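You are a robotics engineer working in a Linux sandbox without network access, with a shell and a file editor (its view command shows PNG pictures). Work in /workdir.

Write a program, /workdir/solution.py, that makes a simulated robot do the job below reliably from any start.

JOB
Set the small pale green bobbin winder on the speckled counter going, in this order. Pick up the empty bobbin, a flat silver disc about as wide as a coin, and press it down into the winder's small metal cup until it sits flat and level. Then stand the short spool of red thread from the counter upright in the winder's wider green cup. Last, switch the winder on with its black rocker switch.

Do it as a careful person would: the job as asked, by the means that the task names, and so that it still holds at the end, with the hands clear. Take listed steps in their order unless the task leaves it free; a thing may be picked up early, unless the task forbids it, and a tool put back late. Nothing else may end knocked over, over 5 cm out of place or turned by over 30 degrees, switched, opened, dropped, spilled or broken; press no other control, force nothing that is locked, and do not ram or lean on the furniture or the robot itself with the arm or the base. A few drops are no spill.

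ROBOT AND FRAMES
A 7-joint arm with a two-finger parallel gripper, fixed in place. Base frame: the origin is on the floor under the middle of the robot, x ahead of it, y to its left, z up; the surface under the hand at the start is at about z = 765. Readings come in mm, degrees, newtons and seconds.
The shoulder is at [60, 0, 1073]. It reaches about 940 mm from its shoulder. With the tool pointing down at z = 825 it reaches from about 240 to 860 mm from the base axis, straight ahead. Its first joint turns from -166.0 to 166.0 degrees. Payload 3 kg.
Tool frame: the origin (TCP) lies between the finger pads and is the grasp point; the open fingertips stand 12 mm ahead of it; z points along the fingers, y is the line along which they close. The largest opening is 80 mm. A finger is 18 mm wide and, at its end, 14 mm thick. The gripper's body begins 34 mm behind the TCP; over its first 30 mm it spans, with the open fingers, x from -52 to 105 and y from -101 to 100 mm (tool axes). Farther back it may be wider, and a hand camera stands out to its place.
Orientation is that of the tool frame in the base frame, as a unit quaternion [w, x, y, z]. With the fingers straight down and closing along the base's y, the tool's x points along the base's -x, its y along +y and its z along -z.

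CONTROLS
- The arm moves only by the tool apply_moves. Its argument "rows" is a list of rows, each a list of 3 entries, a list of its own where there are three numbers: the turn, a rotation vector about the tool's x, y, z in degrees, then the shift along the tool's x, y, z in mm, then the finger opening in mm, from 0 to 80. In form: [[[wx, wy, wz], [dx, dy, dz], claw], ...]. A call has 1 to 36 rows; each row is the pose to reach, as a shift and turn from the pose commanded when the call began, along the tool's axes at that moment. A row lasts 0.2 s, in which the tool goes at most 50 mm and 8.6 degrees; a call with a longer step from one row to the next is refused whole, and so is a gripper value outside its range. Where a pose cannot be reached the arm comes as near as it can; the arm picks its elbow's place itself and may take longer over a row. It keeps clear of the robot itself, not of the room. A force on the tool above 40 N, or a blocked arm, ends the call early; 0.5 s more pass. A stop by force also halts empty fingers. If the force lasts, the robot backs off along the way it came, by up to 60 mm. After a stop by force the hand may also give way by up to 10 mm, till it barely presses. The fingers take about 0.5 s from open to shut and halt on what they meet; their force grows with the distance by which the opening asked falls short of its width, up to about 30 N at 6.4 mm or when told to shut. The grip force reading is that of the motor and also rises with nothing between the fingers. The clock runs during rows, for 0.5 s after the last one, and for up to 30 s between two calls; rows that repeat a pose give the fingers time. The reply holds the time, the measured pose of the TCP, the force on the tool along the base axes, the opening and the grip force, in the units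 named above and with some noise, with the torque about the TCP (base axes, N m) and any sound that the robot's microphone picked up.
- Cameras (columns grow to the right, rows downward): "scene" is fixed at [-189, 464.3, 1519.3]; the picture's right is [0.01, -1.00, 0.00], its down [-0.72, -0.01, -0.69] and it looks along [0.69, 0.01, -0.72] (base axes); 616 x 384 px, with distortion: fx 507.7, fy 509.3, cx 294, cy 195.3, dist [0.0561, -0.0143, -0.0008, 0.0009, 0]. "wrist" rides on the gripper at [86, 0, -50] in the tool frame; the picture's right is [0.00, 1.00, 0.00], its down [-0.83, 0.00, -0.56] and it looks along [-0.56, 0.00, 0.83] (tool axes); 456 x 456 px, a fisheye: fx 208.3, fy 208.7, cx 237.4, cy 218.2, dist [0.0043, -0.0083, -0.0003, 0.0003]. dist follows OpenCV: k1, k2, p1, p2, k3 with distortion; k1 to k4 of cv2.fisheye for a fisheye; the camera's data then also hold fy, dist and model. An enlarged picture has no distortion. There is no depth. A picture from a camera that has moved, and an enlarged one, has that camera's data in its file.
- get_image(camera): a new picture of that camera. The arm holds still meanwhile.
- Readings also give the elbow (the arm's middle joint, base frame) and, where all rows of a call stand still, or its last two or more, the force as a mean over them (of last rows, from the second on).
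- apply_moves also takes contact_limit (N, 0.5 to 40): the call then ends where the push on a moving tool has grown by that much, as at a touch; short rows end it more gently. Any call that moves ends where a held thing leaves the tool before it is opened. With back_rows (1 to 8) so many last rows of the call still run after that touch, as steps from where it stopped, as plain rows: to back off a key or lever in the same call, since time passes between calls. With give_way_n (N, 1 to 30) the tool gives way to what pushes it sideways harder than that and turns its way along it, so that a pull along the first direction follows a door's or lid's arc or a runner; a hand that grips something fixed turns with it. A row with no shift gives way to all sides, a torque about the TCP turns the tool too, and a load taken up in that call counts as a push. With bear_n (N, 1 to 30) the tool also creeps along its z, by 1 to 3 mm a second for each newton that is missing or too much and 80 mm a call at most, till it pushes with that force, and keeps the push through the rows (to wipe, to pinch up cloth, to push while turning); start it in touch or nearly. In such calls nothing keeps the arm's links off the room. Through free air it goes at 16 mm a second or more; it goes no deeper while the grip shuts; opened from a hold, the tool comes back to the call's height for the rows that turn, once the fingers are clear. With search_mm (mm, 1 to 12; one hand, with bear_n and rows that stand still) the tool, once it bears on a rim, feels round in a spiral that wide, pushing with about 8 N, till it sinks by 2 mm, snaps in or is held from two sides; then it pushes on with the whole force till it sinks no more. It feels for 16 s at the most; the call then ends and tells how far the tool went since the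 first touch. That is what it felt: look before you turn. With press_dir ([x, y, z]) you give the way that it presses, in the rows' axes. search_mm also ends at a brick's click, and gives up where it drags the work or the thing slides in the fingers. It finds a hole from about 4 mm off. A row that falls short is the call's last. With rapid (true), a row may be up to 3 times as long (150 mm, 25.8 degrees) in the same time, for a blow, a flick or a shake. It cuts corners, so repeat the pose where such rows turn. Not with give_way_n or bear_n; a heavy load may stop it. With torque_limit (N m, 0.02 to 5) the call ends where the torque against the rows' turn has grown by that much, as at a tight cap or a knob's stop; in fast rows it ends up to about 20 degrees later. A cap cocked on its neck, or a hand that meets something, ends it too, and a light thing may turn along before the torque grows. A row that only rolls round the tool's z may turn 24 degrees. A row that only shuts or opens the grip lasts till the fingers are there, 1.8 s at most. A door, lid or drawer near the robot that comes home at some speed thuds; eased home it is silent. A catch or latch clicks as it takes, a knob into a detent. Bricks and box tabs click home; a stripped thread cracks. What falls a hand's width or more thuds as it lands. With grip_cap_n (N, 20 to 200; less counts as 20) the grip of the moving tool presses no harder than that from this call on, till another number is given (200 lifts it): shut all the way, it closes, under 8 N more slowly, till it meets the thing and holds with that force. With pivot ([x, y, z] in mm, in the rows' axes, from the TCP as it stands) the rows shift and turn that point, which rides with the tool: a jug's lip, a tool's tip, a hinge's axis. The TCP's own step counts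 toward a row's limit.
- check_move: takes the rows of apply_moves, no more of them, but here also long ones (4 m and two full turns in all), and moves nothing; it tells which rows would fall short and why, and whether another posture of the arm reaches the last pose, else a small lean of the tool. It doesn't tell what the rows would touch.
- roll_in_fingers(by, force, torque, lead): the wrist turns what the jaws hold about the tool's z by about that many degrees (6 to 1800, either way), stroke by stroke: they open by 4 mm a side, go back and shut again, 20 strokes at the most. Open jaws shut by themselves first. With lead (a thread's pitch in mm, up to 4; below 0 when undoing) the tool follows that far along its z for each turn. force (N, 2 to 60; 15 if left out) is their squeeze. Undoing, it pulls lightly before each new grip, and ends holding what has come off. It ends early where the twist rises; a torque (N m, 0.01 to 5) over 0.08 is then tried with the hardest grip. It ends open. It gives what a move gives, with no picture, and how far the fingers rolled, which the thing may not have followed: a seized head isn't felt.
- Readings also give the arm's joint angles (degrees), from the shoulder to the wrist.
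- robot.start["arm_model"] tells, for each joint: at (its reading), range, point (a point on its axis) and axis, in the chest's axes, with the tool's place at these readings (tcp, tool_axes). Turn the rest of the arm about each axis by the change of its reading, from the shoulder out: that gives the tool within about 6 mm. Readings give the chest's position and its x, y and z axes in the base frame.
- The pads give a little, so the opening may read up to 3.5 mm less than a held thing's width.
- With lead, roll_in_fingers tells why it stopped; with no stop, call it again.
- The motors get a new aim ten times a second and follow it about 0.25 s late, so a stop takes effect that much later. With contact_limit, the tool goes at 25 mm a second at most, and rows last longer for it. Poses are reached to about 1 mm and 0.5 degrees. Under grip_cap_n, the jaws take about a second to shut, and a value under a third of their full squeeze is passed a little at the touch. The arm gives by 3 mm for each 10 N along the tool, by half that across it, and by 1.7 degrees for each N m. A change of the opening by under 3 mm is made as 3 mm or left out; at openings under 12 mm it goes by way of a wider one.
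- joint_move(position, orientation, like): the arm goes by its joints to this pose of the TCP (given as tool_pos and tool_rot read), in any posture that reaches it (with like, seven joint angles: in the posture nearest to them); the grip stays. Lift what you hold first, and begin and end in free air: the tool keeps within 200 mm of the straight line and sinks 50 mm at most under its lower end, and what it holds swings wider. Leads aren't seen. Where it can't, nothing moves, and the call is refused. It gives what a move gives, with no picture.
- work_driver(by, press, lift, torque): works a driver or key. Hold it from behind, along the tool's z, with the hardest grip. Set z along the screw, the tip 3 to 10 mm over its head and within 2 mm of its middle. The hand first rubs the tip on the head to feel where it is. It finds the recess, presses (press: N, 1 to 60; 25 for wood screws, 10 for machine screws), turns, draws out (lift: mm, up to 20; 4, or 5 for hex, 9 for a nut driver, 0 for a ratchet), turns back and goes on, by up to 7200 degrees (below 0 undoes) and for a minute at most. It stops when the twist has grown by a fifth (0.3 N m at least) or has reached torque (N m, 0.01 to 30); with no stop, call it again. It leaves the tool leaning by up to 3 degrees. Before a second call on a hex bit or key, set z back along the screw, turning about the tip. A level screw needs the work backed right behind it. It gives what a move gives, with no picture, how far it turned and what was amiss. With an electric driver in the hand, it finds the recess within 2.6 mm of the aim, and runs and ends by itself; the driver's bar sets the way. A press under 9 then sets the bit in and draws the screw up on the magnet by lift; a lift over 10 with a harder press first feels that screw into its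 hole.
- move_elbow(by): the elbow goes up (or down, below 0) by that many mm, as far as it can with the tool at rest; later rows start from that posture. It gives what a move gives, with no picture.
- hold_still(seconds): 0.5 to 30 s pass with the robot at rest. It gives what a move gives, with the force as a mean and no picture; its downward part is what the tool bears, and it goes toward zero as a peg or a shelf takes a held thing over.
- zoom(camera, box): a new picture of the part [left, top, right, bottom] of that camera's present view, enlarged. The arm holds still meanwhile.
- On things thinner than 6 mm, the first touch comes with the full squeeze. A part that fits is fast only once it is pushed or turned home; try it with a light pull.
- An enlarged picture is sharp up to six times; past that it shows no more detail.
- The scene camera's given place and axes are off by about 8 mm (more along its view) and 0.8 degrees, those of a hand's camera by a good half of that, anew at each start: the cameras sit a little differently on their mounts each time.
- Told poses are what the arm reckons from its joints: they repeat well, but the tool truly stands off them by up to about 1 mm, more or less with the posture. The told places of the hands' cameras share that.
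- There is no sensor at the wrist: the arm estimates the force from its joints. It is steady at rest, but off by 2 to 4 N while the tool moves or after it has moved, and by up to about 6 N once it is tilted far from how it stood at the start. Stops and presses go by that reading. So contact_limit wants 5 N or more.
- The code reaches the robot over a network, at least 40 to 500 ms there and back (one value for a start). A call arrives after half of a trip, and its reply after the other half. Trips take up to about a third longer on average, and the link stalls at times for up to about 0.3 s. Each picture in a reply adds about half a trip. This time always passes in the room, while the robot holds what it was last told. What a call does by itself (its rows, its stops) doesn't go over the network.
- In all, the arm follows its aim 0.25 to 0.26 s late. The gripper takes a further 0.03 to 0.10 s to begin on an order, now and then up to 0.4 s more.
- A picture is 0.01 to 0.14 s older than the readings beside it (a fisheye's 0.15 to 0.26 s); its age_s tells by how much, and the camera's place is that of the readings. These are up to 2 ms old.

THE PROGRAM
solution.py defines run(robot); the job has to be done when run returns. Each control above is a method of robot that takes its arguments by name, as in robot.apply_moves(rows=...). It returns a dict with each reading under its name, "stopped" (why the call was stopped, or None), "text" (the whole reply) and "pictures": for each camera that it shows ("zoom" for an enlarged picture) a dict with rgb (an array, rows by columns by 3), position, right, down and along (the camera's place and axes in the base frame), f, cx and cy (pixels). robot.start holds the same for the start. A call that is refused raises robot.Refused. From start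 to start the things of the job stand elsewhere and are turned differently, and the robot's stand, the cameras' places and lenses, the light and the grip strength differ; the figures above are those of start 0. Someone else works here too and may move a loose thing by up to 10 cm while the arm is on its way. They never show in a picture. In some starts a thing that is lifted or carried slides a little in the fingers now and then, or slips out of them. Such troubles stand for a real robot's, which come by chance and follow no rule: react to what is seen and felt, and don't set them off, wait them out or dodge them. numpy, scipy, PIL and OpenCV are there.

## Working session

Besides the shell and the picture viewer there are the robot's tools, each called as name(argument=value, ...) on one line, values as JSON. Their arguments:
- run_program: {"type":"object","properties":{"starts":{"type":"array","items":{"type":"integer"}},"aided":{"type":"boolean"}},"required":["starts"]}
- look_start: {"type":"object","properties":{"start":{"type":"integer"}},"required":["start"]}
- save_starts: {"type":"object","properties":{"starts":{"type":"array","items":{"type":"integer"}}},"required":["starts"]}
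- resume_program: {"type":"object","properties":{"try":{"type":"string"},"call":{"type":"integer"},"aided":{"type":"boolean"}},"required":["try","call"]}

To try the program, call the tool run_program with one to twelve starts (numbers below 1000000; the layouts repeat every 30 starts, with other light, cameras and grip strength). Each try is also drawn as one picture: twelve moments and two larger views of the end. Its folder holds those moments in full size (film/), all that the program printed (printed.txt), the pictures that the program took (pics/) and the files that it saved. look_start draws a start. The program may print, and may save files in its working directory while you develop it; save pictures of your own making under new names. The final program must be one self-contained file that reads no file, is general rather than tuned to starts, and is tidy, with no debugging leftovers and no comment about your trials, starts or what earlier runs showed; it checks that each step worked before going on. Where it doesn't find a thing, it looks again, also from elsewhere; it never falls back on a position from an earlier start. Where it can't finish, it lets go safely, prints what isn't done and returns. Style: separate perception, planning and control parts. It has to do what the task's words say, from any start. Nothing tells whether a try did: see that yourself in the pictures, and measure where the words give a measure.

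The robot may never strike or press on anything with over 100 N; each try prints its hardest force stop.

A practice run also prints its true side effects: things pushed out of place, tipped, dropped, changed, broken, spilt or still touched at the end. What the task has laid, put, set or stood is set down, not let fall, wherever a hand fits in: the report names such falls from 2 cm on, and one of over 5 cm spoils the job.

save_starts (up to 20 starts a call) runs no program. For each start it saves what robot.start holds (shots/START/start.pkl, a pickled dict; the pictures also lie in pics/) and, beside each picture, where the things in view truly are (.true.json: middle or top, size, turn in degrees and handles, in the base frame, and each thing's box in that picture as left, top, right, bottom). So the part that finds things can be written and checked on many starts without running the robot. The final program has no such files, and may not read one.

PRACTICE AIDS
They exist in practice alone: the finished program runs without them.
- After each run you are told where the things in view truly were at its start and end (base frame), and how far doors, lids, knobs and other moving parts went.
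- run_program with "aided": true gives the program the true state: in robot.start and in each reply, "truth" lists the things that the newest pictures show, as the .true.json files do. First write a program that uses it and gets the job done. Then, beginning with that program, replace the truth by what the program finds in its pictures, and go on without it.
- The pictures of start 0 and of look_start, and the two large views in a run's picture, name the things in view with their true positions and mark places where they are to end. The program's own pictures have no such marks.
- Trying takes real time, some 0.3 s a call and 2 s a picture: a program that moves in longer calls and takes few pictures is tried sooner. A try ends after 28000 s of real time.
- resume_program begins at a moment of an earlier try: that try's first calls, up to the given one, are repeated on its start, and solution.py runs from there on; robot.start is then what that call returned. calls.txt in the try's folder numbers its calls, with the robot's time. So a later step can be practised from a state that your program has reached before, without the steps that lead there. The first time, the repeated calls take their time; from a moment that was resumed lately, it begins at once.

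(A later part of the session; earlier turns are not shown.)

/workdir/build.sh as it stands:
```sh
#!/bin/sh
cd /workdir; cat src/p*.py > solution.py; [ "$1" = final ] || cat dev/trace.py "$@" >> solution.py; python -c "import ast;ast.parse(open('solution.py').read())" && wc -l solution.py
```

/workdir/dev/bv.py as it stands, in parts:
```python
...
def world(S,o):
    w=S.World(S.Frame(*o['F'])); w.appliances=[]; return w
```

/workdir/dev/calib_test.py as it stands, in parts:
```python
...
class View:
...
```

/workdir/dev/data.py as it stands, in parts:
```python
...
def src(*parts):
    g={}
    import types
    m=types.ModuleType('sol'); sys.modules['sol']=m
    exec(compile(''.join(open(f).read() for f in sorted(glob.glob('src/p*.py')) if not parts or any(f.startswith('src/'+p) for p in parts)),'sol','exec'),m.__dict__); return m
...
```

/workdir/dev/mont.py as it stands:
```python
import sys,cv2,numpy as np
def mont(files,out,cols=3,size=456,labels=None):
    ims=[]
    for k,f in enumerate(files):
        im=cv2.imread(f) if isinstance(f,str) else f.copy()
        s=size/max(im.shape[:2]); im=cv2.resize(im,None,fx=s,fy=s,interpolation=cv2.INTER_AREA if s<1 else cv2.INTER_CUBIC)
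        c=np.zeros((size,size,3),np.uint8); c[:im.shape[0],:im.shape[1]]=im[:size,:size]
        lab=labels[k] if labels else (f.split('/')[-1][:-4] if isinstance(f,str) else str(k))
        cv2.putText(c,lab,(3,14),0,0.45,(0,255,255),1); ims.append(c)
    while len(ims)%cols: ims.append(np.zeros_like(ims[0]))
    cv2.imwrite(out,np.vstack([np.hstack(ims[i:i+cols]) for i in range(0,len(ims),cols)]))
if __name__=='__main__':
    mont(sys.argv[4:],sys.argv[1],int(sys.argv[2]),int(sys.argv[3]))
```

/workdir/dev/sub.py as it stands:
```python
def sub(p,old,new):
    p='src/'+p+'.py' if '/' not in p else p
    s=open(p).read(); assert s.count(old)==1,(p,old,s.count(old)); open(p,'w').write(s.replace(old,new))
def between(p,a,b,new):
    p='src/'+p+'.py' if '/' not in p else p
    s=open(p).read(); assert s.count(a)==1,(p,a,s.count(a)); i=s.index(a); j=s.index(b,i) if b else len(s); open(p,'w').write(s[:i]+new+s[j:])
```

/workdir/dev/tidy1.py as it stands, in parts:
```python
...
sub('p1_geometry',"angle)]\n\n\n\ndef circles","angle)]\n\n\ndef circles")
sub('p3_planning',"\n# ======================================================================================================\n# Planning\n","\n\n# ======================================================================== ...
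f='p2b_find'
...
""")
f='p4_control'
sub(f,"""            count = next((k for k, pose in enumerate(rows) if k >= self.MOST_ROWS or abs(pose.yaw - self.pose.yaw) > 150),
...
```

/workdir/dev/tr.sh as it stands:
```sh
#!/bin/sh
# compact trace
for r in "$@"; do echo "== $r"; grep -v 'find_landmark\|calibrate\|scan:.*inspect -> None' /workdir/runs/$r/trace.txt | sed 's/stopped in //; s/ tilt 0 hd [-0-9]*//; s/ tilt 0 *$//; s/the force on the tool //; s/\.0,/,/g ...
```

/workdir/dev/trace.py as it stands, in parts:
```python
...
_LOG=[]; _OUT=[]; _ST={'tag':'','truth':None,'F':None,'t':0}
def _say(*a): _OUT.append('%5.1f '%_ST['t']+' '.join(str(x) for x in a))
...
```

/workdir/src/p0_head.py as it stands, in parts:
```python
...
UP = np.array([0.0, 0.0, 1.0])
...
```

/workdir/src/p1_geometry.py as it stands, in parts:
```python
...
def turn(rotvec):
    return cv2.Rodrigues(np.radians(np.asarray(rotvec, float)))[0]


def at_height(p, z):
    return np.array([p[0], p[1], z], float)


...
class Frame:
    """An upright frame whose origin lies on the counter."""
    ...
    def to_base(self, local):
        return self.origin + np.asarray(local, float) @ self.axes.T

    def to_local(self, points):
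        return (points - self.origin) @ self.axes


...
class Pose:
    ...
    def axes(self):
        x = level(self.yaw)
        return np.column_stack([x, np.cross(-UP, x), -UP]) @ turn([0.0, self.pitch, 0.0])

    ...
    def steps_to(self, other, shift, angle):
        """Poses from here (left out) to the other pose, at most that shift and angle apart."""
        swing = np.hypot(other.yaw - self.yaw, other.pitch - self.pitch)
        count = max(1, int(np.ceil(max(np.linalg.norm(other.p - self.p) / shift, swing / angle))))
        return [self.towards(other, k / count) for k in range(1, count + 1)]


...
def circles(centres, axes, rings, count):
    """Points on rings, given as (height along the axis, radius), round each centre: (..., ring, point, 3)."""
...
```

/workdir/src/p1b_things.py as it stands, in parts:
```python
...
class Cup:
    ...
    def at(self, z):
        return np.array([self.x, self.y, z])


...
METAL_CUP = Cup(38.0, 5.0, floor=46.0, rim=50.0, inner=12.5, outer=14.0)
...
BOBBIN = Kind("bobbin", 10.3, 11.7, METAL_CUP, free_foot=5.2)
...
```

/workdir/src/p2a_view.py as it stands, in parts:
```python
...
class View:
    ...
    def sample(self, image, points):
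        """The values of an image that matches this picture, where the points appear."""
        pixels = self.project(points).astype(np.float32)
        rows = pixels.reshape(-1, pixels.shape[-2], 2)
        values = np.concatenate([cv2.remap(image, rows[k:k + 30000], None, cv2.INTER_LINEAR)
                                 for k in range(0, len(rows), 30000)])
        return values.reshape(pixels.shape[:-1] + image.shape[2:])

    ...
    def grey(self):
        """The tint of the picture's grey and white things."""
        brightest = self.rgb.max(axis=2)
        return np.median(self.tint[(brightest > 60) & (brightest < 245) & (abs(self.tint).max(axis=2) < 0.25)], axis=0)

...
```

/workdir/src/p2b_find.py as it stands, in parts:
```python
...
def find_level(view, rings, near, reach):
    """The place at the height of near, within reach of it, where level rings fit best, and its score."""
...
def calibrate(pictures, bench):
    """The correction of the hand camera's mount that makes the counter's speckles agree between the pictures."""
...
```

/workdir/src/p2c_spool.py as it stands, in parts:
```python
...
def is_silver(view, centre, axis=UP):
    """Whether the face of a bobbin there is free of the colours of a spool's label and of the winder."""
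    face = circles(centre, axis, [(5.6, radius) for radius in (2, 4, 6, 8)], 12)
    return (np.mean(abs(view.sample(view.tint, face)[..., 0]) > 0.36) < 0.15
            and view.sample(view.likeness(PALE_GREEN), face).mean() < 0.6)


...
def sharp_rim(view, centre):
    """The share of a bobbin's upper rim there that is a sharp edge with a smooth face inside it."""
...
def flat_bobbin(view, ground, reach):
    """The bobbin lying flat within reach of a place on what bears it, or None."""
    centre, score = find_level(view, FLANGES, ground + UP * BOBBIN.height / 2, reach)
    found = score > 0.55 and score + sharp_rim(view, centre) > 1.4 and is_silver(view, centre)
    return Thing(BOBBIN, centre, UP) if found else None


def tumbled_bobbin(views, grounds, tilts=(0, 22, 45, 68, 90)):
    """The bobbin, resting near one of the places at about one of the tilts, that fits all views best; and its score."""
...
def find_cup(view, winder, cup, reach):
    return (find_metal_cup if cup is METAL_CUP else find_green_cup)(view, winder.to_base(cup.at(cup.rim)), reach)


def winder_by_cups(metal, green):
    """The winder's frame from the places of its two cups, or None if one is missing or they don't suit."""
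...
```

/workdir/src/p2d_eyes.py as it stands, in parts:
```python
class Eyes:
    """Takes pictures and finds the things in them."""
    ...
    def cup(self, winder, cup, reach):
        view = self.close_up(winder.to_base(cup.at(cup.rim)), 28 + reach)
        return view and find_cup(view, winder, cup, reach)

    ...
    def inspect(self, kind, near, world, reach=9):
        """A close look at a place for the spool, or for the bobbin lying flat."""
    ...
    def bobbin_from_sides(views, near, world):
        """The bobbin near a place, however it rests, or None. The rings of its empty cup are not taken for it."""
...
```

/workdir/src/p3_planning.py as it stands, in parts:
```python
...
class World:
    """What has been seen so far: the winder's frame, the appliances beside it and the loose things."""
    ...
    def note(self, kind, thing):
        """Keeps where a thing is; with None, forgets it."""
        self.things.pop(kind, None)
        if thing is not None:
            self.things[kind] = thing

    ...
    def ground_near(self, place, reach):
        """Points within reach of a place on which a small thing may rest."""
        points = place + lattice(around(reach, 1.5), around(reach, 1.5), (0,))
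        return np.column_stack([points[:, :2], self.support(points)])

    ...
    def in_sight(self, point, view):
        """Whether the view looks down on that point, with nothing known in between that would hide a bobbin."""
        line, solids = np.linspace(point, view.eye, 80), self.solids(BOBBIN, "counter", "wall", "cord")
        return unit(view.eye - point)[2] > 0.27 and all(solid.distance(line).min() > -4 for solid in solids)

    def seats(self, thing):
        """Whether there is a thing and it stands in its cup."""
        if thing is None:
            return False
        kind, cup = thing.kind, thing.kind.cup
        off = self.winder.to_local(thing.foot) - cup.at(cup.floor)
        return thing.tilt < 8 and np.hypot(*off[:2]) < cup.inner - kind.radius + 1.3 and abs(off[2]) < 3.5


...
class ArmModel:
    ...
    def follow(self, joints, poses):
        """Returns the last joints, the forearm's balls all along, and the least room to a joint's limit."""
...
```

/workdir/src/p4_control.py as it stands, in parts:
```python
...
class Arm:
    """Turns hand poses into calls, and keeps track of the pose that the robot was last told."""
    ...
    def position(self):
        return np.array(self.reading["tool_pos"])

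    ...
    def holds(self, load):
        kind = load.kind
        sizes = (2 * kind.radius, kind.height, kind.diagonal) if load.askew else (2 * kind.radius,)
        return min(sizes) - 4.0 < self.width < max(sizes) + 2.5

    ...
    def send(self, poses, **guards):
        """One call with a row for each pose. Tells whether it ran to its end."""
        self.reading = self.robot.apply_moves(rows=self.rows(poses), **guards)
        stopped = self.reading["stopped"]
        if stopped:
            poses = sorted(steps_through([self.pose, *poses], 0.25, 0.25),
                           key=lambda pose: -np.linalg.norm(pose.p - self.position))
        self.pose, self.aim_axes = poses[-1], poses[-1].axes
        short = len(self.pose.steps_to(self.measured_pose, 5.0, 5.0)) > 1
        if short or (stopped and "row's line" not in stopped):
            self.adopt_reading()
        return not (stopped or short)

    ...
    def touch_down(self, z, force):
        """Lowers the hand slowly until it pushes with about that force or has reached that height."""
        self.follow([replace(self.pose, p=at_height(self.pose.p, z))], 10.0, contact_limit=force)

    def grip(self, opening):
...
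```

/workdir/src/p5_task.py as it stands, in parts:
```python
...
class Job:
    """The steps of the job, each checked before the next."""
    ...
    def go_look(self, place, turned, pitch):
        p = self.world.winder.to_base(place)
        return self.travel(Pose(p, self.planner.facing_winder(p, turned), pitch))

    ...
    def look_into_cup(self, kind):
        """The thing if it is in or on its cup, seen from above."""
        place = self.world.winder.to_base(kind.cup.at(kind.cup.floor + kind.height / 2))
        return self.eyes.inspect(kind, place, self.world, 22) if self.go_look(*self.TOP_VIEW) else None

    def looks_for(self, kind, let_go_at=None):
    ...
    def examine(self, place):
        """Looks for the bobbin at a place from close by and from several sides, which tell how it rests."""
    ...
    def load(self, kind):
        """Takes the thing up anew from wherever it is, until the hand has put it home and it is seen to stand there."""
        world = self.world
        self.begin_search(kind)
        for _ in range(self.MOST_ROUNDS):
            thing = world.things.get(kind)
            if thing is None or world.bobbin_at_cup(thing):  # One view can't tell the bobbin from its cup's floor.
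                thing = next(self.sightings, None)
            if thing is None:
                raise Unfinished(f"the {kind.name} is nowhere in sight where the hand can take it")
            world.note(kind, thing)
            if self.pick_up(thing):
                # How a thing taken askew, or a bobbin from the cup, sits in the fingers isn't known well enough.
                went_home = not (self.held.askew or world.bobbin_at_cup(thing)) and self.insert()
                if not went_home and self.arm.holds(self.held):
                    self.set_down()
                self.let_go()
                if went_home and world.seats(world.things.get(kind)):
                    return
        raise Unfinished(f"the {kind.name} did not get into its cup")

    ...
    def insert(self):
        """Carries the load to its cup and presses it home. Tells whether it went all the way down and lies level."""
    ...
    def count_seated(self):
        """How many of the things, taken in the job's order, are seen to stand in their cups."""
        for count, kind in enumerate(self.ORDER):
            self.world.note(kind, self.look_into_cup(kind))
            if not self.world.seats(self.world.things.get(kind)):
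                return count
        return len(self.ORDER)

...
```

View /workdir/look186.png

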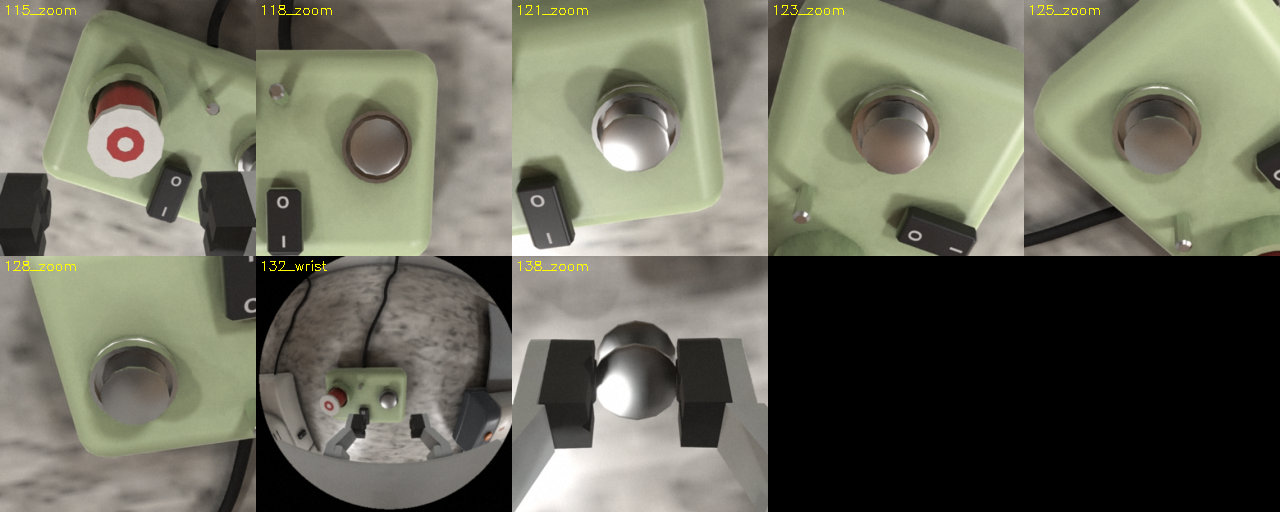

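```bash
cd /workdir && cat >> dev/data.py <<'E'
def saved(run,name):
    p=json.load(open(f'runs/{run}/pics/{name}.json')); p={k:(np.array(v) if isinstance(v,list) else v) for k,v in p.items()}
    p['rgb']=cv2.imread(f'runs/{run}/pics/{name}.png')[...,::-1].copy(); return p
E
cat runs/051_start186/pics/118_zoom.json | tr -d '\n ' | cut -c1-400; echo; python - <<'E'
import sys; sys.path.insert(0,'dev')
from data import *
S=src(); run='051_start186'
cast=S.View(saved(run,'000_wrist')).grey()
for name in ('118_zoom','072_zoom','057_zoom'):
    v=S.View(saved(run,name),np.zeros(6),cast)
    c,sc=S.find_level(v,S.FLANGES,np.array([518,634,816.85]),22)
    face=S.circles(c,S.UP,[(5.6,r) for r in (2,4,6,8)],12); t=v.sample(v.tint,face)
    print(name,c.round(1),'score %.2f rim %.2f'%(sc,S.sharp_rim(v,c)),'silver',S.is_silver(v,c),'share %.2f'%np.mean(abs(t[...,0])>0.36),'tint',t.reshape(-1,2).mean(0).round(2),t.reshape(-1,2).max(0).round(2))
E
```

```text
{"position":[502.7,638.7,992.2],"right":[0.7072,-0.707,0.0018],"down":[-0.685,-0.6847,0.2487],"along":[-0.1745,-0.1771,-0.9686],"f":780.8,"cx":157.7,"cy":490.3,"age_s":0.228}

118_zoom [515.5 633.8 816.8] score 0.91 rim 1.00 silver True share 0.00 tint [ 0.08 -0.07] [ 0.13 -0.01]
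072_zoom [517.4 634.9 816.8] score 1.19 rim 0.98 silver True share 0.00 tint [-0.01  0.01] [0.06 0.04]
057_zoom [517.1 634.2 816.8] score 0.47 rim 0.73 silver True share 0.00 tint [ 0.16 -0.17] [ 0.19 -0.1 ]
```

```bash
cd /workdir && ls runs/051_start186/pics/*.png | head -14 | xargs -n1 basename | tr '\n' ' '; python - <<'E'
import sys; sys.path.insert(0,'dev')
from data import *
S=src(); run='051_start186'; UP=S.UP
names=[os.path.basename(f)[:-4] for f in sorted(glob.glob(f'runs/{run}/pics/*.png'))]
wr=[n for n in names if 'wrist' in n][1:7]; z=[n for n in names if 'zoom' in n]
F=S.Frame(np.array([518,634,0])-S.turn(UP*-45)@[38,5,0],-45)
mount=S.calibrate([saved(run,n) for n in wr[:5]],F); cast=S.View(saved(run,'000_wrist')).grey(); print(wr,mount.round(2))
V=lambda n:S.View(saved(run,n),mount,cast)
v=V(z[1]); W=S.winder_by_cups(*(S.find_cup(v,F,c,10) for c in(S.METAL_CUP,S.GREEN_CUP))); print(z[1],F.to_local(W.origin).round(1),W.yaw)
for n,cup in(('057_zoom',S.METAL_CUP),('104_zoom',S.GREEN_CUP),('118_zoom',S.METAL_CUP)):
    rim=S.find_cup(V(n),W,cup,6); print(n,'cup',F.to_local(rim).round(1))
    if n=='104_zoom': W2=S.Frame(rim-W.axes@cup.at(0),W.yaw)
w=S.World(W2)
for n in('072_zoom','118_zoom'):
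  for reach in (9,22):
    b=S.flat_bobbin(V(n),W2.to_base(S.METAL_CUP.at(46)),reach); print(n,reach,b and (F.to_local(b.centre).round(1),W2.to_local(b.centre).round(1),w.seats(b),w.in_sight(b.centre,V(n))))
print(S.Eyes.bobbin_from_sides([V(n+'_zoom') for n in('121','123','125','128')],W2.to_base((38,5,52)),w))
b,sc=S.tumbled_bobbin([V(n+'_zoom') for n in('121','123','125','128')],w.ground_near(W2.to_base((38,5,52)),13.5)); print(W2.to_local(b.centre).round(1),b.tilt,sc,w.seats(b))
E
```

```text
000_scene.png 000_wrist.png 002_scene.png 003_zoom.png 005_wrist.png 008_wrist.png 010_wrist.png 013_wrist.png 015_wrist.png 018_wrist.png 019_zoom.png 020_zoom.png 023_zoom.png 024_zoom.png ['005_wrist', '008_wrist', '010_wrist', '013_wrist', '015_wrist', '018_wrist'] [ 1.34 -0.63 -4.69 -0.03  0.28  0.35]
019_zoom [ 1.5 -0.   0. ] -44.90507796252703
057_zoom cup [39.2  5.  50. ]
104_zoom cup [-33.5  10.1  58. ]
118_zoom cup [39.4  5.  50. ]
072_zoom 9 (array([39. ,  5.2, 51.9]), array([37.5,  5. , 51.9]), np.True_, True)
072_zoom 22 (array([38.6,  5.2, 51.9]), array([37.2,  4.9, 51.9]), np.True_, True)
118_zoom 9 (array([39.8,  4.7, 51.9]), array([38.3,  4.5, 51.9]), np.True_, True)
118_zoom 22 (array([39.7,  5.4, 51.9]), array([38.2,  5.1, 51.9]), np.True_, True)
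Thing(kind=Kind(name='bobbin', radius=10.3, height=11.7, cup=Cup(x=38.0, y=5.0, floor=46.0, rim=50.0, inner=12.5, outer=14.0), free_foot=5.2), centre=array([518.31136615, 634.20694367, 817.88469439]), axis=array([0.01689526, 0.00259269, 0.9998539 ]))
[36.6  5.1 52.9] 0.9794062778597913 0.9902370587417266 True
```

```bash
cd /workdir && cat > solution.py <<'E'
def run(robot):
    print(robot.start.get("stopped"))
    print(robot.start["text"][:900])
E
```

```text
(no output)
```

resume_program(try="runs/051_start186", call=96)

```text
start 186: the program ran to its end; ended at 140 s after 0 calls; force stops 0; side effects: none; picture: runs/052_start186/film.png
truly, at the start (base frame, mm): empty bobbin middle [248.0, 421.0, 771.0], turned -169.0 degrees; bobbin winder bobbin seat top [518.0, 634.0, 811.0], turned -45.0 degrees; thread spool middle [342.0, 238.0, 786.0], turned -41.0 degrees; bobbin winder spool holder top [470.0, 689.0, 808.0], turned -45.0 degrees; bobbin winder power switch middle [471.0, 640.0, 813.0], turned to -7.0 degrees (shut -7.0, open 7.0); card in a laminating pouch middle [566.0, 240.0, 795.0], turned -45.0 degrees; thread spool middle [361.0, 431.0, 786.0], turned 45.0 degrees; laminator reverse button middle [598.0, 463.0, 858.0], slid to -0.0 (shut 0.0, open 3.0); laminator middle [686.0, 360.0, 810.0], turned -45.0 degrees
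truly, at the end (base frame, mm): empty bobbin middle [518.0, 634.0, 817.0], turned -173.0 degrees; bobbin winder bobbin seat top [518.0, 634.0, 811.0], turned -45.0 degrees; thread spool middle [471.0, 690.0, 829.0], turned 43.0 degrees; bobbin winder spool holder top [470.0, 689.0, 808.0], turned -45.0 degrees; bobbin winder power switch middle [471.0, 640.0, 813.0], turned to -7.0 degrees (shut -7.0, open 7.0); bobbin winder spindle cup middle [518.0, 634.0, 811.0], turned to 0.3 degrees (shut 0.0, open 360.0); bobbin winder middle [488.0, 658.0, 794.0], turned -45.0 degrees; sewing machine handwheel middle [307.0, 697.0, 985.0], turned to 0.0 degrees (shut 0.0, open 360.0); laminator reverse button middle [598.0, 463.0, 858.0], slid to -0.0 (shut 0.0, open 3.0); sewing machine power switch middle [301.0, 704.0, 805.0], turned to -7.0 degrees (shut -7.0, open 7.0); thread spool middle [361.0, 431.0, 786.0], turned 45.0 degrees; bobbin winder cord middle [637.0, 761.0, 796.0]; sewing machine stitch dial middle [202.0, 704.0, 915.0], turned to 0.0 degrees (shut 0.0, open 70.0); bobbin winder plug middle [704.0, 803.0, 925.0], turned -45.0 degrees; sewing machine cord middle [497.0, 896.0, 796.0]; laminator middle [686.0, 360.0, 810.0], turned -45.0 degrees
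truly, parts that move: bobbin winder power switch turns from -7 (shut) to 7 (open) degrees: -7 at the start, -7 to -7 on the way, -7 at the end; laminator reverse button slides from 0 (shut) to 3 (open) mm: -0 at the start, -0 to -0 on the way, -0 at the end; sewing machine handwheel turns from 0 (shut) to 360 (open) degrees: 0 at the start, 0 to 0 on the way, 0 at the end; sewing machine stitch dial turns from 0 (shut) to 70 (open) degrees: 0 at the start, 0 to 0 on the way, 0 at the end; sewing machine power switch turns from -7 (shut) to 7 (open) degrees: -7 at the start, -7 to -7 on the way, -7 at the end; bobbin winder spindle cup turns from 0 (shut) to 360 (open) degrees: 0 at the start, 0 to 0.4 on the way, 0.3 at the end
None
time_s: 139.4
tool_pos: [455.4, 591.3, 910.0]
tool_rot: [-0.068, 0.91, 0.376, 0.163]
force: [1.0, 0.5, 1.5]
wrist_torque: [0.14, 0.31, -0.06]
gripper_width: 41.8
finger_force: 0.0
joint angles: [18.9, 41.0, 42.0, 101.6, -52.8, 34.8, -134.9]
elbow: [281.9, 133.9, 1271.0]
joints allow a turn about the tool's z of: [320.0, -80.0]
chest position: [-0.1, 0.2, 1073.0]
chest axes: [[1.0, 0.0, 0.0], [0.0, 1.0, 0.0], [0.0, 0.0, 1.0]]
```

```bash
cd /workdir && cp old/final_v3.py solution.py && wc -l solution.py
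```

```text
1827 solution.py
```

```bash
cd /workdir && cat > dev/zoff.py <<'E'
import pickle,glob,numpy as np
shown=False
for run in sorted(glob.glob('runs/04[01789]_*')):
    L=[x for f in sorted(glob.glob(run+'/log*.pkl')) for x in pickle.load(open(f,'rb'))]
    out=[]
    for i,(n,k,r,t) in enumerate(L):
        if n=='apply_moves' and t.endswith('count_seated/look_into_cup:bobbin'): out.append('top%+.1f'%(r['tool_pos'][2]-915))
        if n=='apply_moves' and r['stopped'] and t.endswith('/insert') and 'changed' in r['stopped']:
            out.append('F%.0f'%r['force'][2])
            if not shown: print(r['stopped']); shown=True
    print(run[-3:],*out,end=' | ')
E
python dev/zoff.py
```

```text
151 | 152 | 153 | 154 | 155 | 156 | 157 | 158 | 159 | 160 | 161 | 162 | 163 | 164 | 165 | 166 | 167 | 168 | 169 | 170 | stopped in row 8: the force on the tool changed by as much as was asked; the commanded pose now lies on the row's line, as far along as the tool got
t70 F-0 F0 top-0.3 | t71 | t72 F2 top-3.6 | t73 F2 F1 top-0.9 | t74 F-1 F-0 top-0.5 | t75 F-0 top-0.3 | t76 F2 F3 top-0.1 | t77 F1 F2 top+0.2 | t78 F0 top+0.6 F1 F2 top-0.2 F1 F1 top-0.4 | t79 | t70 F0 F1 top-0.5 | t80 | t81 | t82 F-0 top-0.6 | t83 F1 F0 top-1.3 | t84 F0 F0 top-0.9 | t85 F1 F3 top-1.0 | t86 F3 F2 top-0.9 | t33 | t40 F2 F2 top-0.1 | t43 F2 F1 top-1.2 | t49 top-0.3 | t51 F1 F0 top-0.9 | t81 F3 F2 top-1.2 | 
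```

```bash
cd /workdir && cat > dev/zoff.py <<'E'
import pickle,glob,numpy as np
from scipy.spatial.transform import Rotation as R
for run in sorted(glob.glob('runs/04[6789]_*')+glob.glob('runs/039_*')):
    L=[x for f in sorted(glob.glob(run+'/log*.pkl')) for x in pickle.load(open(f,'rb'))]
    M=[(i,x) for i,x in enumerate(L) if x[0]=='apply_moves']
    for (i,(n,k,r,t)),(j,(n2,k2,r2,t2)) in zip(M,M[1:]):
        if r['stopped'] and not r2['stopped']:
            A=R.from_quat(np.roll(r['tool_rot'],-1)).as_matrix()
            d=np.array(r2['tool_pos'])-(np.array(r['tool_pos'])+A@np.array(k2['rows'][-1][1]))
            if abs(d[2])>1.2: print(run[5:],i,t[-22:],r['stopped'][17:60],'F',r['force'][2],'d',d.round(1))
E
python dev/zoff.py | cut -c1-170 | head -30
```

```text
(no output)
```

```bash
cd /workdir && python - <<'E'
import pickle,glob,numpy as np
from scipy.spatial.transform import Rotation as R
L=[x for f in sorted(glob.glob('runs/047_start72/log*.pkl')) for x in pickle.load(open(f,'rb'))]
prev=L[0][2]; out=[]
for i,(n,k,r,t) in enumerate(L):
    if n=='apply_moves':
        A=R.from_quat(np.roll(prev['tool_rot'],-1)).as_matrix()
        d=np.array(r['tool_pos'])-(np.array(prev['tool_pos'])+A@np.array(k['rows'][-1][1]))
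        out.append('%d %s z %.1f d %s %s'%(i,t[-24:],r['tool_pos'][2]-765,d.round(1),(r['stopped'] or '')[:150]))
    if 'tool_pos' in r: prev=r
print('\n'.join(out[-24:]))
E
```

```text
80 /load:spool/pick_up z 50.1 d [-1.  -0.3  0. ] 
82 /load:spool/set_down z 71.1 d [0.8 0.3 0.3] 
84 /load:spool/set_down z 67.5 d [-0.1  0.1 -0.1] 
86 /load:spool/set_down z 67.6 d [ 0.  -0.1  0.1] 
87 /load:spool/set_down z 50.2 d [-0.   0.8  6.9] stopped in row 11: the force on the tool changed by as much as was asked; the commanded pose now lies on the row's line, as far along as the tool got
88 /load:spool/let_go z 50.3 d [0.  0.  0.1] 
89 /load:spool/let_go z 108.3 d [ 0.3 -0.1  0. ] 
91 /load:spool/pick_up z 82.8 d [-0.2 -0.6 -0.4] 
94 /load:spool/pick_up z 31.0 d [-0.7  0.2  0.2] 
95 /load:spool/pick_up z 31.0 d [0.1 0.  0. ] 
96 /load:spool/pick_up z 51.1 d [ 0.4 -0.6  0.1] 
98 /load:spool/insert z 105.1 d [0.8 0.1 0.1] 
101 /load:spool/insert z 105.8 d [-1.   0.4 -0. ] 
103 /load:spool/insert z 93.6 d [ 0.2 -0.8  0.2] 
104 /load:spool/insert z 73.5 d [0.4 0.3 3.9] 
105 /load:spool/insert z 73.4 d [ 0.   0.1 -0.1] 
106 /load:spool/let_go z 73.5 d [0.1 0.  0.1] 
107 /load:spool/let_go z 127.6 d [-0.4  0.3 -3.9] 
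109 ted/look_into_cup:bobbin z 146.4 d [ 0.5 -0.7  0.2] 
112 /switch_on z 146.3 d [-0.1  0.2 -0.1] 
113 /switch_on z 67.5 d [-0.3  0.7  0.1] 
114 /switch_on z 65.4 d [ 0.  -1.1 10.9] stopped in row 5: the force on the tool changed by as much as was asked; the commanded pose now lies on the row's line, as far along as the tool got
115 /switch_on z 99.9 d [ 0.1  0.6 -0.5] 
116 /switch_on z 150.5 d [-0.2  0.2  0.1] 
```

```bash
cd /workdir && python - <<'E'
import pickle,glob,numpy as np
L=[x for f in sorted(glob.glob('runs/047_start72/log*.pkl')) for x in pickle.load(open(f,'rb'))]
for i in (103,104,105,106,107):
    n,k,r,t=L[i]; print(i,len(k['rows']),np.round(k['rows'][-1][1],1),k['rows'][-1][2],r['tool_pos'],r['force'],r['gripper_width'],[l[:160] for l in r['text'].splitlines() if not l.split(':')[0] in('time_s','tool_pos','tool_rot','force','wrist_torque','gripper_width','finger_force','joint angles','elbow','chest position','chest axes') and 'joints allow' not in l][:3])
E
sh dev/tr.sh 047_start72 | tail -12 | cut -c1-150
```

```text
103 2 [-4.  -0.4 11.7] 0.0 [435.2, 654.7, 858.6] [-0.4, -0.4, 1.1] 27.4 []
104 13 [-8.1  0.  22.6] 0.0 [435.7, 655.2, 838.5] [-0.9, -2.2, 7.9] 27.4 []
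105 3 [0. 0. 0.] 42.0 [435.7, 655.3, 838.4] [-0.8, 0.3, 1.1] 42.2 ['mean force: [-0.82, 0.26, 1.13]']
106 3 [0. 0. 0.] 42.0 [435.8, 655.3, 838.5] [-0.9, 0.3, 1.1] 42.2 ['mean force: [-0.81, 0.26, 1.09]']
107 4 [ 20.    0.  -54.4] 42.0 [435.5, 655.7, 892.6] [-0.5, 0.7, -0.8] 42.2 []
126.0 #100 insert.load -> load[-4, -0.5, 8.7] lean 0.3 at [-14.1, -48.6, 95.6] TRUE [-13.6, -48, 95]
128.6 #102 insert.load -> load[-4.1, -0.1, 8.2] lean 0.2 at [-35.1, 9.8, 96.7] TRUE [-34.8, 9.9, 96]
133.4 #104 touch dz 0.4 xy err [0. 0.] joints [ 29. 54. 37. 89. -50. 31. -157.]
135.8 #105 load:spool.insert -> True 
138.6 #108 let_go.inspect -> red spool [-35.1, 10.2, 64] TRUE [-34.8, 11.4, 64]
140.5 #110 look_into_cup:bobbin.inspect -> bobbin [37.6, 5.1, 51.9] TRUE [37.3, 5.7, 52]
140.5 #111 look_into_cup:spool.inspect -> red spool [-35.2, 10.1, 64] TRUE [-34.8, 11.4, 64]
140.5 #111 .count_seated -> 2 
142.9 #112 switch_on.switch_press -> plan [0.1, -29.2, 66.4] cost 1 yaw 450 pitch 20 top 150 
146.3 #114 stop: row 5: changed by as much as [0.2, -30.1, 65.4] w 0.0 ['heard: click']
146.3 #114 touch dz 2.0 xy err [-0.5 -0.8] joints [ 30. 46. 30. 101. -54. 27. -130.]
149.6 #117 switch_on.lamp -> True 
```

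```bash
cd /workdir && python - <<'E'
import sys; sys.path.insert(0,'dev')
from sub import *
sub('p4_control','''        short = len(self.pose.steps_to(self.measured_pose, 5.0, 5.0)) > 1
''','''        may_lean = guards and not stopped  # A hand that pushes on something stands off its aim, which still holds.
        short = not may_lean and len(self.pose.steps_to(self.measured_pose, 5.0, 5.0)) > 1
''')
sub('p4_control','''        """Lowers the hand slowly until it pushes with about that force or has reached that height."""
        self.follow([replace(self.pose, p=at_height(self.pose.p, z))], 10.0, contact_limit=force)
''','''        """Lowers the hand slowly until it pushes with about that force or has reached that height, and eases off."""
        if self.follow([replace(self.pose, p=at_height(self.pose.p, z))], 10.0, contact_limit=force):
            self.send([replace(self.pose, p=at_height(self.pose.p, self.position[2]))] * 2)
''')
sub('p3_planning','''    def seats(self, thing):
''','''    def home(self, kind):
        """The middle of the thing when it stands in its cup."""
        return self.winder.to_base(kind.cup.at(kind.cup.floor + kind.height / 2))

    def seats(self, thing):
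''')
sub('p5_task','''        place = self.world.winder.to_base(kind.cup.at(kind.cup.floor + kind.height / 2))
        return self.eyes.inspect(kind, place, self.world, 22) if self.go_look(*self.TOP_VIEW) else None
''','''        return self.eyes.inspect(kind, self.world.home(kind), self.world, 22) if self.go_look(*self.TOP_VIEW) else None
''')
sub('p5_task','''        for count, kind in enumerate(self.ORDER):
            self.world.note(kind, self.look_into_cup(kind))
            if not self.world.seats(self.world.things.get(kind)):
                return count
''','''        world = self.world
        for count, kind in enumerate(self.ORDER):
            seen = self.look_into_cup(kind)
            if not world.seats(seen):
                seen = self.examine(world.home(kind)) if kind is BOBBIN else self.look_into_cup(kind)
            world.note(kind, seen)
            if not world.seats(seen):
                return count
''')
E
cat > dev/exp_x.py <<'E'
_lic=Job.look_into_cup
def _miss_once(self,kind):
    if 'count_seated' in _ST['tag'] and kind not in _ST.setdefault('missed',[]) and _LOG[0][2]['tool_pos'][0]%2<1:
        _ST['missed'].append(kind); _say('FORCED MISS',kind.name); return None
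    return _lic(self,kind)
Job.look_into_cup=_miss_once
_send=Arm.send
def _s(self,poses,**g):
    r=_send(self,poses,**g)
    if not r and not self.reading['stopped']: _say('SHORT')
    if g and not self.reading['stopped'] and self.position[2]-self.pose.p[2]>1.5: _say('LEAN %.1f'%(self.position[2]-self.pose.p[2]))
    return r
Arm.send=_s
E
./build.sh dev/exp_x.py; awk 'length>120' src/*.py | wc -l
```

```text
1943 solution.py
0
```

run_program(starts=[186,190,189,171], aided=true)

```text
start 186: the program ran to its end; ended at 112 s after 78 calls; force stops 0; side effects: none; picture: runs/053_start186/film.png
truly, at the start (base frame, mm): empty bobbin middle [248.0, 421.0, 771.0], turned -169.0 degrees; bobbin winder bobbin seat top [518.0, 634.0, 811.0], turned -45.0 degrees; thread spool middle [342.0, 238.0, 786.0], turned -41.0 degrees; bobbin winder spool holder top [470.0, 689.0, 808.0], turned -45.0 degrees; bobbin winder power switch middle [471.0, 640.0, 813.0], turned to -7.0 degrees (shut -7.0, open 7.0); card in a laminating pouch middle [566.0, 240.0, 795.0], turned -45.0 degrees; thread spool middle [361.0, 431.0, 786.0], turned 45.0 degrees; laminator reverse button middle [598.0, 463.0, 858.0], slid to -0.0 (shut 0.0, open 3.0); laminator middle [686.0, 360.0, 810.0], turned -45.0 degrees
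truly, at the end (base frame, mm): empty bobbin middle [519.0, 635.0, 817.0], turned 177.0 degrees; bobbin winder bobbin seat top [518.0, 634.0, 811.0], turned -71.0 degrees; thread spool middle [470.0, 690.0, 829.0], turned 44.0 degrees; bobbin winder spool holder top [470.0, 689.0, 808.0], turned -45.0 degrees; bobbin winder power switch middle [470.0, 640.0, 813.0], turned to 7.0 degrees (shut -7.0, open 7.0); thread spool middle [361.0, 431.0, 786.0], turned 45.0 degrees; sewing machine handwheel middle [307.0, 697.0, 985.0], turned to 0.0 degrees (shut 0.0, open 360.0); sewing machine power switch middle [301.0, 704.0, 805.0], turned to -7.0 degrees (shut -7.0, open 7.0); bobbin winder spindle cup middle [518.0, 634.0, 811.0], turned to 3573.7 degrees (shut 0.0, open 360.0); bobbin winder middle [488.0, 658.0, 794.0], turned -45.0 degrees; sewing machine stitch dial middle [202.0, 704.0, 915.0], turned to 0.0 degrees (shut 0.0, open 70.0); laminator reverse button middle [598.0, 463.0, 858.0], slid to -0.0 (shut 0.0, open 3.0); card in a laminating pouch middle [566.0, 240.0, 795.0], turned -45.0 degrees; sewing machine middle [165.0, 857.0, 915.0], turned -45.0 degrees; laminator middle [686.0, 360.0, 810.0], turned -45.0 degrees; bobbin winder cord middle [637.0, 761.0, 796.0]
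truly, parts that move: bobbin winder power switch turns from -7 (shut) to 7 (open) degrees: -7 at the start, -7 to 7 on the way, 7 at the end; laminator reverse button slides from 0 (shut) to 3 (open) mm: -0 at the start, -0 to -0 on the way, -0 at the end; sewing machine handwheel turns from 0 (shut) to 360 (open) degrees: 0 at the start, 0 to 0 on the way, 0 at the end; sewing machine stitch dial turns from 0 (shut) to 70 (open) degrees: 0 at the start, 0 to 0 on the way, 0 at the end; sewing machine power switch turns from -7 (shut) to 7 (open) degrees: -7 at the start, -7 to -7 on the way, -7 at the end; bobbin winder spindle cup turns from 0 (shut) to 360 (open) degrees: 0 at the start, -0.5 to 3573.7 on the way, 3573.7 at the end
Done: the bobbin and the spool are in their cups and the winder runs.

start 190: the program ran to its end; ended at 236 s after 227 calls; force stops 0; side effects: none; picture: runs/053_start190/film.png
truly, at the start (base frame, mm): empty bobbin middle [28.0, 541.0, 771.0], turned 87.0 degrees; bobbin winder bobbin seat top [483.0, 670.0, 811.0], turned -45.0 degrees; thread spool middle [370.0, 254.0, 786.0], turned -105.0 degrees; bobbin winder spool holder top [435.0, 725.0, 808.0], turned -45.0 degrees; bobbin winder power switch middle [435.0, 675.0, 813.0], turned to -7.0 degrees (shut -7.0, open 7.0); thread spool middle [325.0, 467.0, 786.0], turned 45.0 degrees; sewing machine handwheel middle [271.0, 733.0, 985.0], turned to 0.0 degrees (shut 0.0, open 360.0); sewing machine stitch dial middle [167.0, 739.0, 915.0], turned to 0.0 degrees (shut 0.0, open 70.0)
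truly, at the end (base frame, mm): empty bobbin middle [484.0, 670.0, 817.0], turned -139.0 degrees; bobbin winder bobbin seat top [483.0, 670.0, 811.0], turned -71.0 degrees; thread spool middle [433.0, 724.0, 829.0], turned 92.0 degrees; bobbin winder spool holder top [435.0, 725.0, 808.0], turned -45.0 degrees; bobbin winder power switch middle [435.0, 675.0, 813.0], turned to 7.0 degrees (shut -7.0, open 7.0); thread spool middle [325.0, 467.0, 786.0], turned 45.0 degrees; sewing machine handwheel middle [271.0, 733.0, 985.0], turned to 0.0 degrees (shut 0.0, open 360.0); sewing machine power switch middle [265.0, 739.0, 805.0], turned to -7.0 degrees (shut -7.0, open 7.0); bobbin winder spindle cup middle [483.0, 670.0, 811.0], turned to 2853.7 degrees (shut 0.0, open 360.0); bobbin winder middle [453.0, 693.0, 794.0], turned -45.0 degrees; sewing machine stitch dial middle [167.0, 739.0, 915.0], turned to 0.0 degrees (shut 0.0, open 70.0); laminator reverse button middle [562.0, 498.0, 858.0], slid to -0.0 (shut 0.0, open 3.0); thread spool middle [191.0, 827.0, 1071.0], turned 45.0 degrees; card in a laminating pouch middle [530.0, 276.0, 795.0], turned -45.0 degrees; sewing machine middle [129.0, 893.0, 915.0], turned -45.0 degrees; laminator middle [651.0, 396.0, 810.0], turned -45.0 degrees
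truly, parts that move: bobbin winder power switch turns from -7 (shut) to 7 (open) degrees: -7 at the start, -7 to 7 on the way, 7 at the end; sewing machine handwheel turns from 0 (shut) to 360 (open) degrees: 0 at the start, 0 to 0 on the way, 0 at the end; sewing machine stitch dial turns from 0 (shut) to 70 (open) degrees: 0 at the start, 0 to 0 on the way, 0 at the end; laminator reverse button slides from 0 (shut) to 3 (open) mm: -0 at the start, -0 to -0 on the way, -0 at the end; sewing machine power switch turns from -7 (shut) to 7 (open) degrees: -7 at the start, -7 to -7 on the way, -7 at the end; bobbin winder spindle cup turns from 0 (shut) to 360 (open) degrees: 0 at the start, 0 to 2853.7 on the way, 2853.7 at the end
Done: the bobbin and the spool are in their cups and the winder runs.

start 189: the program ran to its end; ended at 135 s after 98 calls; force stops 1, the hardest at 40 N; side effects: none; picture: runs/053_start189/film.png
truly, at the start (base frame, mm): empty bobbin middle [348.0, 523.0, 771.0], turned 2.0 degrees; bobbin winder bobbin seat top [412.0, 599.0, 811.0], turned -45.0 degrees; thread spool middle [132.0, 546.0, 786.0], turned 90.0 degrees; bobbin winder spool holder top [364.0, 654.0, 808.0], turned -45.0 degrees; bobbin winder power switch middle [364.0, 605.0, 813.0], turned to -7.0 degrees (shut -7.0, open 7.0); laminator reverse button middle [492.0, 428.0, 858.0], slid to -0.0 (shut 0.0, open 3.0); thread spool middle [255.0, 396.0, 786.0], turned 45.0 degrees; card in a laminating pouch middle [460.0, 205.0, 795.0], turned -45.0 degrees; laminator middle [580.0, 325.0, 810.0], turned -45.0 degrees; sewing machine handwheel middle [201.0, 662.0, 985.0], turned to 0.0 degrees (shut 0.0, open 360.0); bobbin winder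 spindle cup middle [412.0, 599.0, 811.0], turned to 0.0 degrees (shut 0.0, open 360.0); white buttons drawer middle [767.0, 478.0, 1162.0], slid to 0.0 (shut 0.0, open 101.0); bobbin winder middle [382.0, 622.0, 794.0], turned -45.0 degrees
truly, at the end (base frame, mm): empty bobbin middle [413.0, 599.0, 817.0], turned 139.0 degrees; bobbin winder bobbin seat top [412.0, 599.0, 811.0], turned 82.0 degrees; thread spool middle [364.0, 654.0, 829.0], turned 174.0 degrees; bobbin winder spool holder top [364.0, 654.0, 808.0], turned -45.0 degrees; bobbin winder power switch middle [364.0, 604.0, 813.0], turned to 7.0 degrees (shut -7.0, open 7.0); thread spool middle [255.0, 396.0, 786.0], turned 45.0 degrees; sewing machine handwheel middle [201.0, 662.0, 985.0], turned to 0.0 degrees (shut 0.0, open 360.0); sewing machine power switch middle [195.0, 668.0, 805.0], turned to -7.0 degrees (shut -7.0, open 7.0); bobbin winder spindle cup middle [412.0, 599.0, 811.0], turned to 3367.2 degrees (shut 0.0, open 360.0); bobbin winder middle [382.0, 622.0, 794.0], turned -45.0 degrees; sewing machine stitch dial middle [96.0, 668.0, 915.0], turned to 0.0 degrees (shut 0.0, open 70.0); laminator reverse button middle [492.0, 428.0, 858.0], slid to -0.0 (shut 0.0, open 3.0); thread spool middle [120.0, 757.0, 1071.0], turned 45.0 degrees; card in a laminating pouch middle [460.0, 205.0, 795.0], turned -45.0 degrees; sewing machine middle [59.0, 822.0, 915.0], turned -45.0 degrees; laminator middle [580.0, 325.0, 810.0], turned -45.0 degrees
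truly, parts that move: bobbin winder power switch turns from -7 (shut) to 7 (open) degrees: -7 at the start, -7 to 7 on the way, 7 at the end; laminator reverse button slides from 0 (shut) to 3 (open) mm: -0 at the start, -0 to -0 on the way, -0 at the end; sewing machine handwheel turns from 0 (shut) to 360 (open) degrees: 0 at the start, 0 to 0 on the way, 0 at the end; bobbin winder spindle cup turns from 0 (shut) to 360 (open) degrees: 0 at the start, 0 to 3367.2 on the way, 3367.2 at the end; white buttons drawer slides from 0 (shut) to 101 (open) mm: 0 at the start, 0 to 0 on the way, 0 at the end; sewing machine stitch dial turns from 0 (shut) to 70 (open) degrees: 0 at the start, 0 to 0 on the way, 0 at the end; sewing machine power switch turns from -7 (shut) to 7 (open) degrees: -7 at the start, -7 to -7 on the way, -7 at the end
Done: the bobbin and the spool are in their cups and the winder runs.

start 171: the program ran to its end; ended at 544 s after 592 calls; force stops 0; side effects: none; picture: runs/053_start171/film.png
truly, at the start (base frame, mm): empty bobbin middle [346.0, 544.0, 771.0], turned 164.0 degrees; bobbin winder bobbin seat top [448.0, 705.0, 811.0], turned -45.0 degrees; thread spool middle [165.0, 448.0, 786.0], turned 143.0 degrees; bobbin winder spool holder top [400.0, 760.0, 808.0], turned -45.0 degrees; bobbin winder power switch middle [400.0, 711.0, 813.0], turned to -7.0 degrees (shut -7.0, open 7.0)
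truly, at the end (base frame, mm): empty bobbin middle [239.0, 563.0, 775.0], turned 5.0 degrees; bobbin winder bobbin seat top [448.0, 705.0, 811.0], turned -45.0 degrees; thread spool middle [165.0, 448.0, 786.0], turned 143.0 degrees; bobbin winder spool holder top [400.0, 760.0, 808.0], turned -45.0 degrees; bobbin winder power switch middle [400.0, 711.0, 813.0], turned to -7.0 degrees (shut -7.0, open 7.0); thread spool middle [290.0, 502.0, 786.0], turned 45.0 degrees; sewing machine handwheel middle [236.0, 768.0, 985.0], turned to 0.0 degrees (shut 0.0, open 360.0); sewing machine stitch dial middle [131.0, 774.0, 915.0], turned to 0.0 degrees (shut 0.0, open 70.0); laminator reverse button middle [527.0, 534.0, 858.0], slid to -0.0 (shut 0.0, open 3.0); sewing machine power switch middle [230.0, 774.0, 805.0], turned to -7.0 degrees (shut -7.0, open 7.0); thread spool middle [156.0, 863.0, 1071.0], turned 45.0 degrees; bobbin winder spindle cup middle [448.0, 705.0, 811.0], turned to 0.0 degrees (shut 0.0, open 360.0); bobbin winder middle [417.0, 728.0, 794.0], turned -45.0 degrees; card in a laminating pouch middle [495.0, 311.0, 795.0], turned -45.0 degrees; sewing machine middle [94.0, 928.0, 915.0], turned -45.0 degrees
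truly, parts that move: bobbin winder power switch turns from -7 (shut) to 7 (open) degrees: -7 at the start, -7 to -7 on the way, -7 at the end; sewing machine handwheel turns from 0 (shut) to 360 (open) degrees: 0 at the start, 0 to 0 on the way, 0 at the end; sewing machine stitch dial turns from 0 (shut) to 70 (open) degrees: 0 at the start, 0 to 0 on the way, 0 at the end; laminator reverse button slides from 0 (shut) to 3 (open) mm: -0 at the start, -0 to -0 on the way, -0 at the end; bobbin winder spindle cup turns from 0 (shut) to 360 (open) degrees: 0 at the start, 0 to 0 on the way, 0 at the end; sewing machine power switch turns from -7 (shut) to 7 (open) degrees: -7 at the start, -7 to -7 on the way, -7 at the end
Stopped because the bobbin is nowhere in sight where the hand can take it. Not done: seat the bobbin in the metal cup; stand the red spool in the green cup; switch the winder on.
```

```bash
cd /workdir && cp old/final_v3.py solution.py; for k in 186 190 189 171; do echo == $k; grep -h "SHORT\|LEAN\|FORCED\|left the\|count_seated\|insert ->\|examine\|touch\|Error" runs/053_start$k/trace.txt | cut -c1-118; done; python - <<'E'
import pickle,glob
for run in sorted(glob.glob('/workdir/runs/053_*')):
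    L=[x for f in sorted(glob.glob(run+'/log*.pkl')) for x in pickle.load(open(f,'rb'))]
    print(run[-3:],[round(r['tool_pos'][2]-915,1) for n,k,r,t in L if n=='apply_moves' and 'count_seated/look_into_cup' in t])
E
```

```text
== 186
 59.0 LEAN 4.6
 60.4 #45 touch dz -0.3 xy err [-0.3 -0. ] joints [  26.   60.   38.   79.  -56.   38. -140.]
 62.0 #47 load:bobbin.insert -> True 
 94.4 #65 touch dz 0.2 xy err [-0.5  0.4] joints [  28.   65.   46.   73.  -55.   42. -161.]
 96.0 #66 load:spool.insert -> True 
101.2 #72 .count_seated -> 2 
107.6 #75 touch dz 2.2 xy err [-0.3  0.5] joints [  27.   56.   38.   87.  -60.   36. -133.]
== 190
 40.2   #37 stop: stopped in row 11: the held thing left the tool; the commanded [-80.2, -237.5, 63.6] w 0.0 []
 40.2 #37 load:bobbin.insert -> False 
 58.1 #58 load:bobbin.examine -> None 
130.3 #157 load:bobbin.examine -> bobbin [-79.5, -284.5, 11.6] tilt 88 hd 186 TRUE [-80.1, -285.6, 10.0] tilt 90 
141.7 #163 load:bobbin.insert -> False 
149.4 #167 touch dz 0.8 xy err [-0.2  0.5] joints [ 73.  31.   7. 124. -79.  36. -45.]
170.6 #184 touch dz 0.8 xy err [0.5 0.2] joints [  38.   58.   26.   76.  -43.   36. -143.]
172.0 #186 load:bobbin.insert -> True 
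202.7 #206 touch dz 1.5 xy err [0.6 0.5] joints [  39.   64.   36.   68.  -45.   40. -162.]
204.1 #207 load:spool.insert -> True 
206.7 FORCED MISS bobbin
219.0 #218 count_seated.examine -> bobbin [39.1, 5.5, 53.0] tilt 4 hd -134 TRUE [38.0, 5.0, 52.0] tilt 180 (4s)
219.0 FORCED MISS red spool
227.4 #221 .count_seated -> 2 (5s)
232.3 #224 touch dz 3.1 xy err [0.5 0.5] joints [  39.   54.   28.   84.  -49.   34. -134.]
== 189
 52.6 #42 touch dz 0.2 xy err [ 0. -0.] joints [  45.   40.   14.  105.  -36.   20. -138.]
 54.2 #44 load:bobbin.insert -> True 
 77.1   #59 stop: stopped in row 12: the held thing left the tool; the commanded [-0.7, -106.4, 100.3] w 0.0 []
 77.1 #59 load:spool.insert -> False 
101.3 #77 touch dz 0.1 xy err [-0.1  0.3] joints [  36.   47.   31.   98.  -48.   25. -150.]
102.8 #78 load:spool.insert -> True 
105.8 FORCED MISS bobbin
117.1 #89 count_seated.examine -> bobbin [37.8, 4.5, 51.1] tilt 1 hd -132 TRUE [38.0, 5.0, 52.0] tilt 0 
117.1 FORCED MISS red spool
126.0 #92 .count_seated -> 2 
131.6 #95 touch dz 2.5 xy err [0. 0.] joints [  42.   38.   20.  109.  -50.   21. -124.]
== 171
 39.9   #37 stop: stopped in row 8: the held thing left the tool; the commanded  [61.3, -127.4, 46.2] w 0.0 []
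 39.9 #37 load:bobbin.insert -> False 
 56.9 #57 load:bobbin.examine -> None 
125.2 #159 load:bobbin.examine -> None 
140.8 #168 load:bobbin.examine -> bobbin [55.1, -158.5, 11.4] tilt 88 hd -93 TRUE [55.0, -157.6, 10.0] tilt 90 
149.3 #174 load:bobbin.insert -> False 
153.0   #175 stop: stopped in row 12: the held thing left the tool; the commanded [-37.4, -302.9, 34.2] w 0.0 []
173.1 #196 load:bobbin.examine -> None 
241.8 #297 load:bobbin.examine -> bobbin [-35.2, -332.6, 11.2] tilt 89 hd -81 TRUE [-35.5, -331.6, 10.0] tilt 90 
256.5 #304 load:bobbin.insert -> False 
265.3 #308 touch dz 0.6 xy err [-0.  1.] joints [ 71.  42.  16. 102. -40.  68. -24.]
279.8   #319 stop: stopped in row 6: the held thing left the tool; the commanded  [-6.5, -192.7, 39.4] w 0.0 []
279.8 #319 load:bobbin.insert -> False 
295.8 #340 load:bobbin.examine -> None 
366.1 #442 load:bobbin.examine -> None 
381.8 #451 load:bobbin.examine -> None 
381.8 #451 load:bobbin.examine -> None 
397.4 #460 load:bobbin.examine -> None 
397.4 #460 load:bobbin.examine -> None (4s)
419.1 #469 load:bobbin.examine -> None (5s)
436.7 #480 load:bobbin.examine -> None 
503.1 #581 load:bobbin.examine -> None 
503.1 #581 load:bobbin.examine -> None (4s)
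503.1 #581 load:bobbin.examine -> None 
503.1 #581 load:bobbin.examine -> None (4s)
503.1 #581 load:bobbin.examine -> None (7s)
536.0 #590 load:bobbin.examine -> None (5s)
171 []
186 [-0.8]
189 [-2.6, 0.9]
190 [-3.6, -0.1]
```

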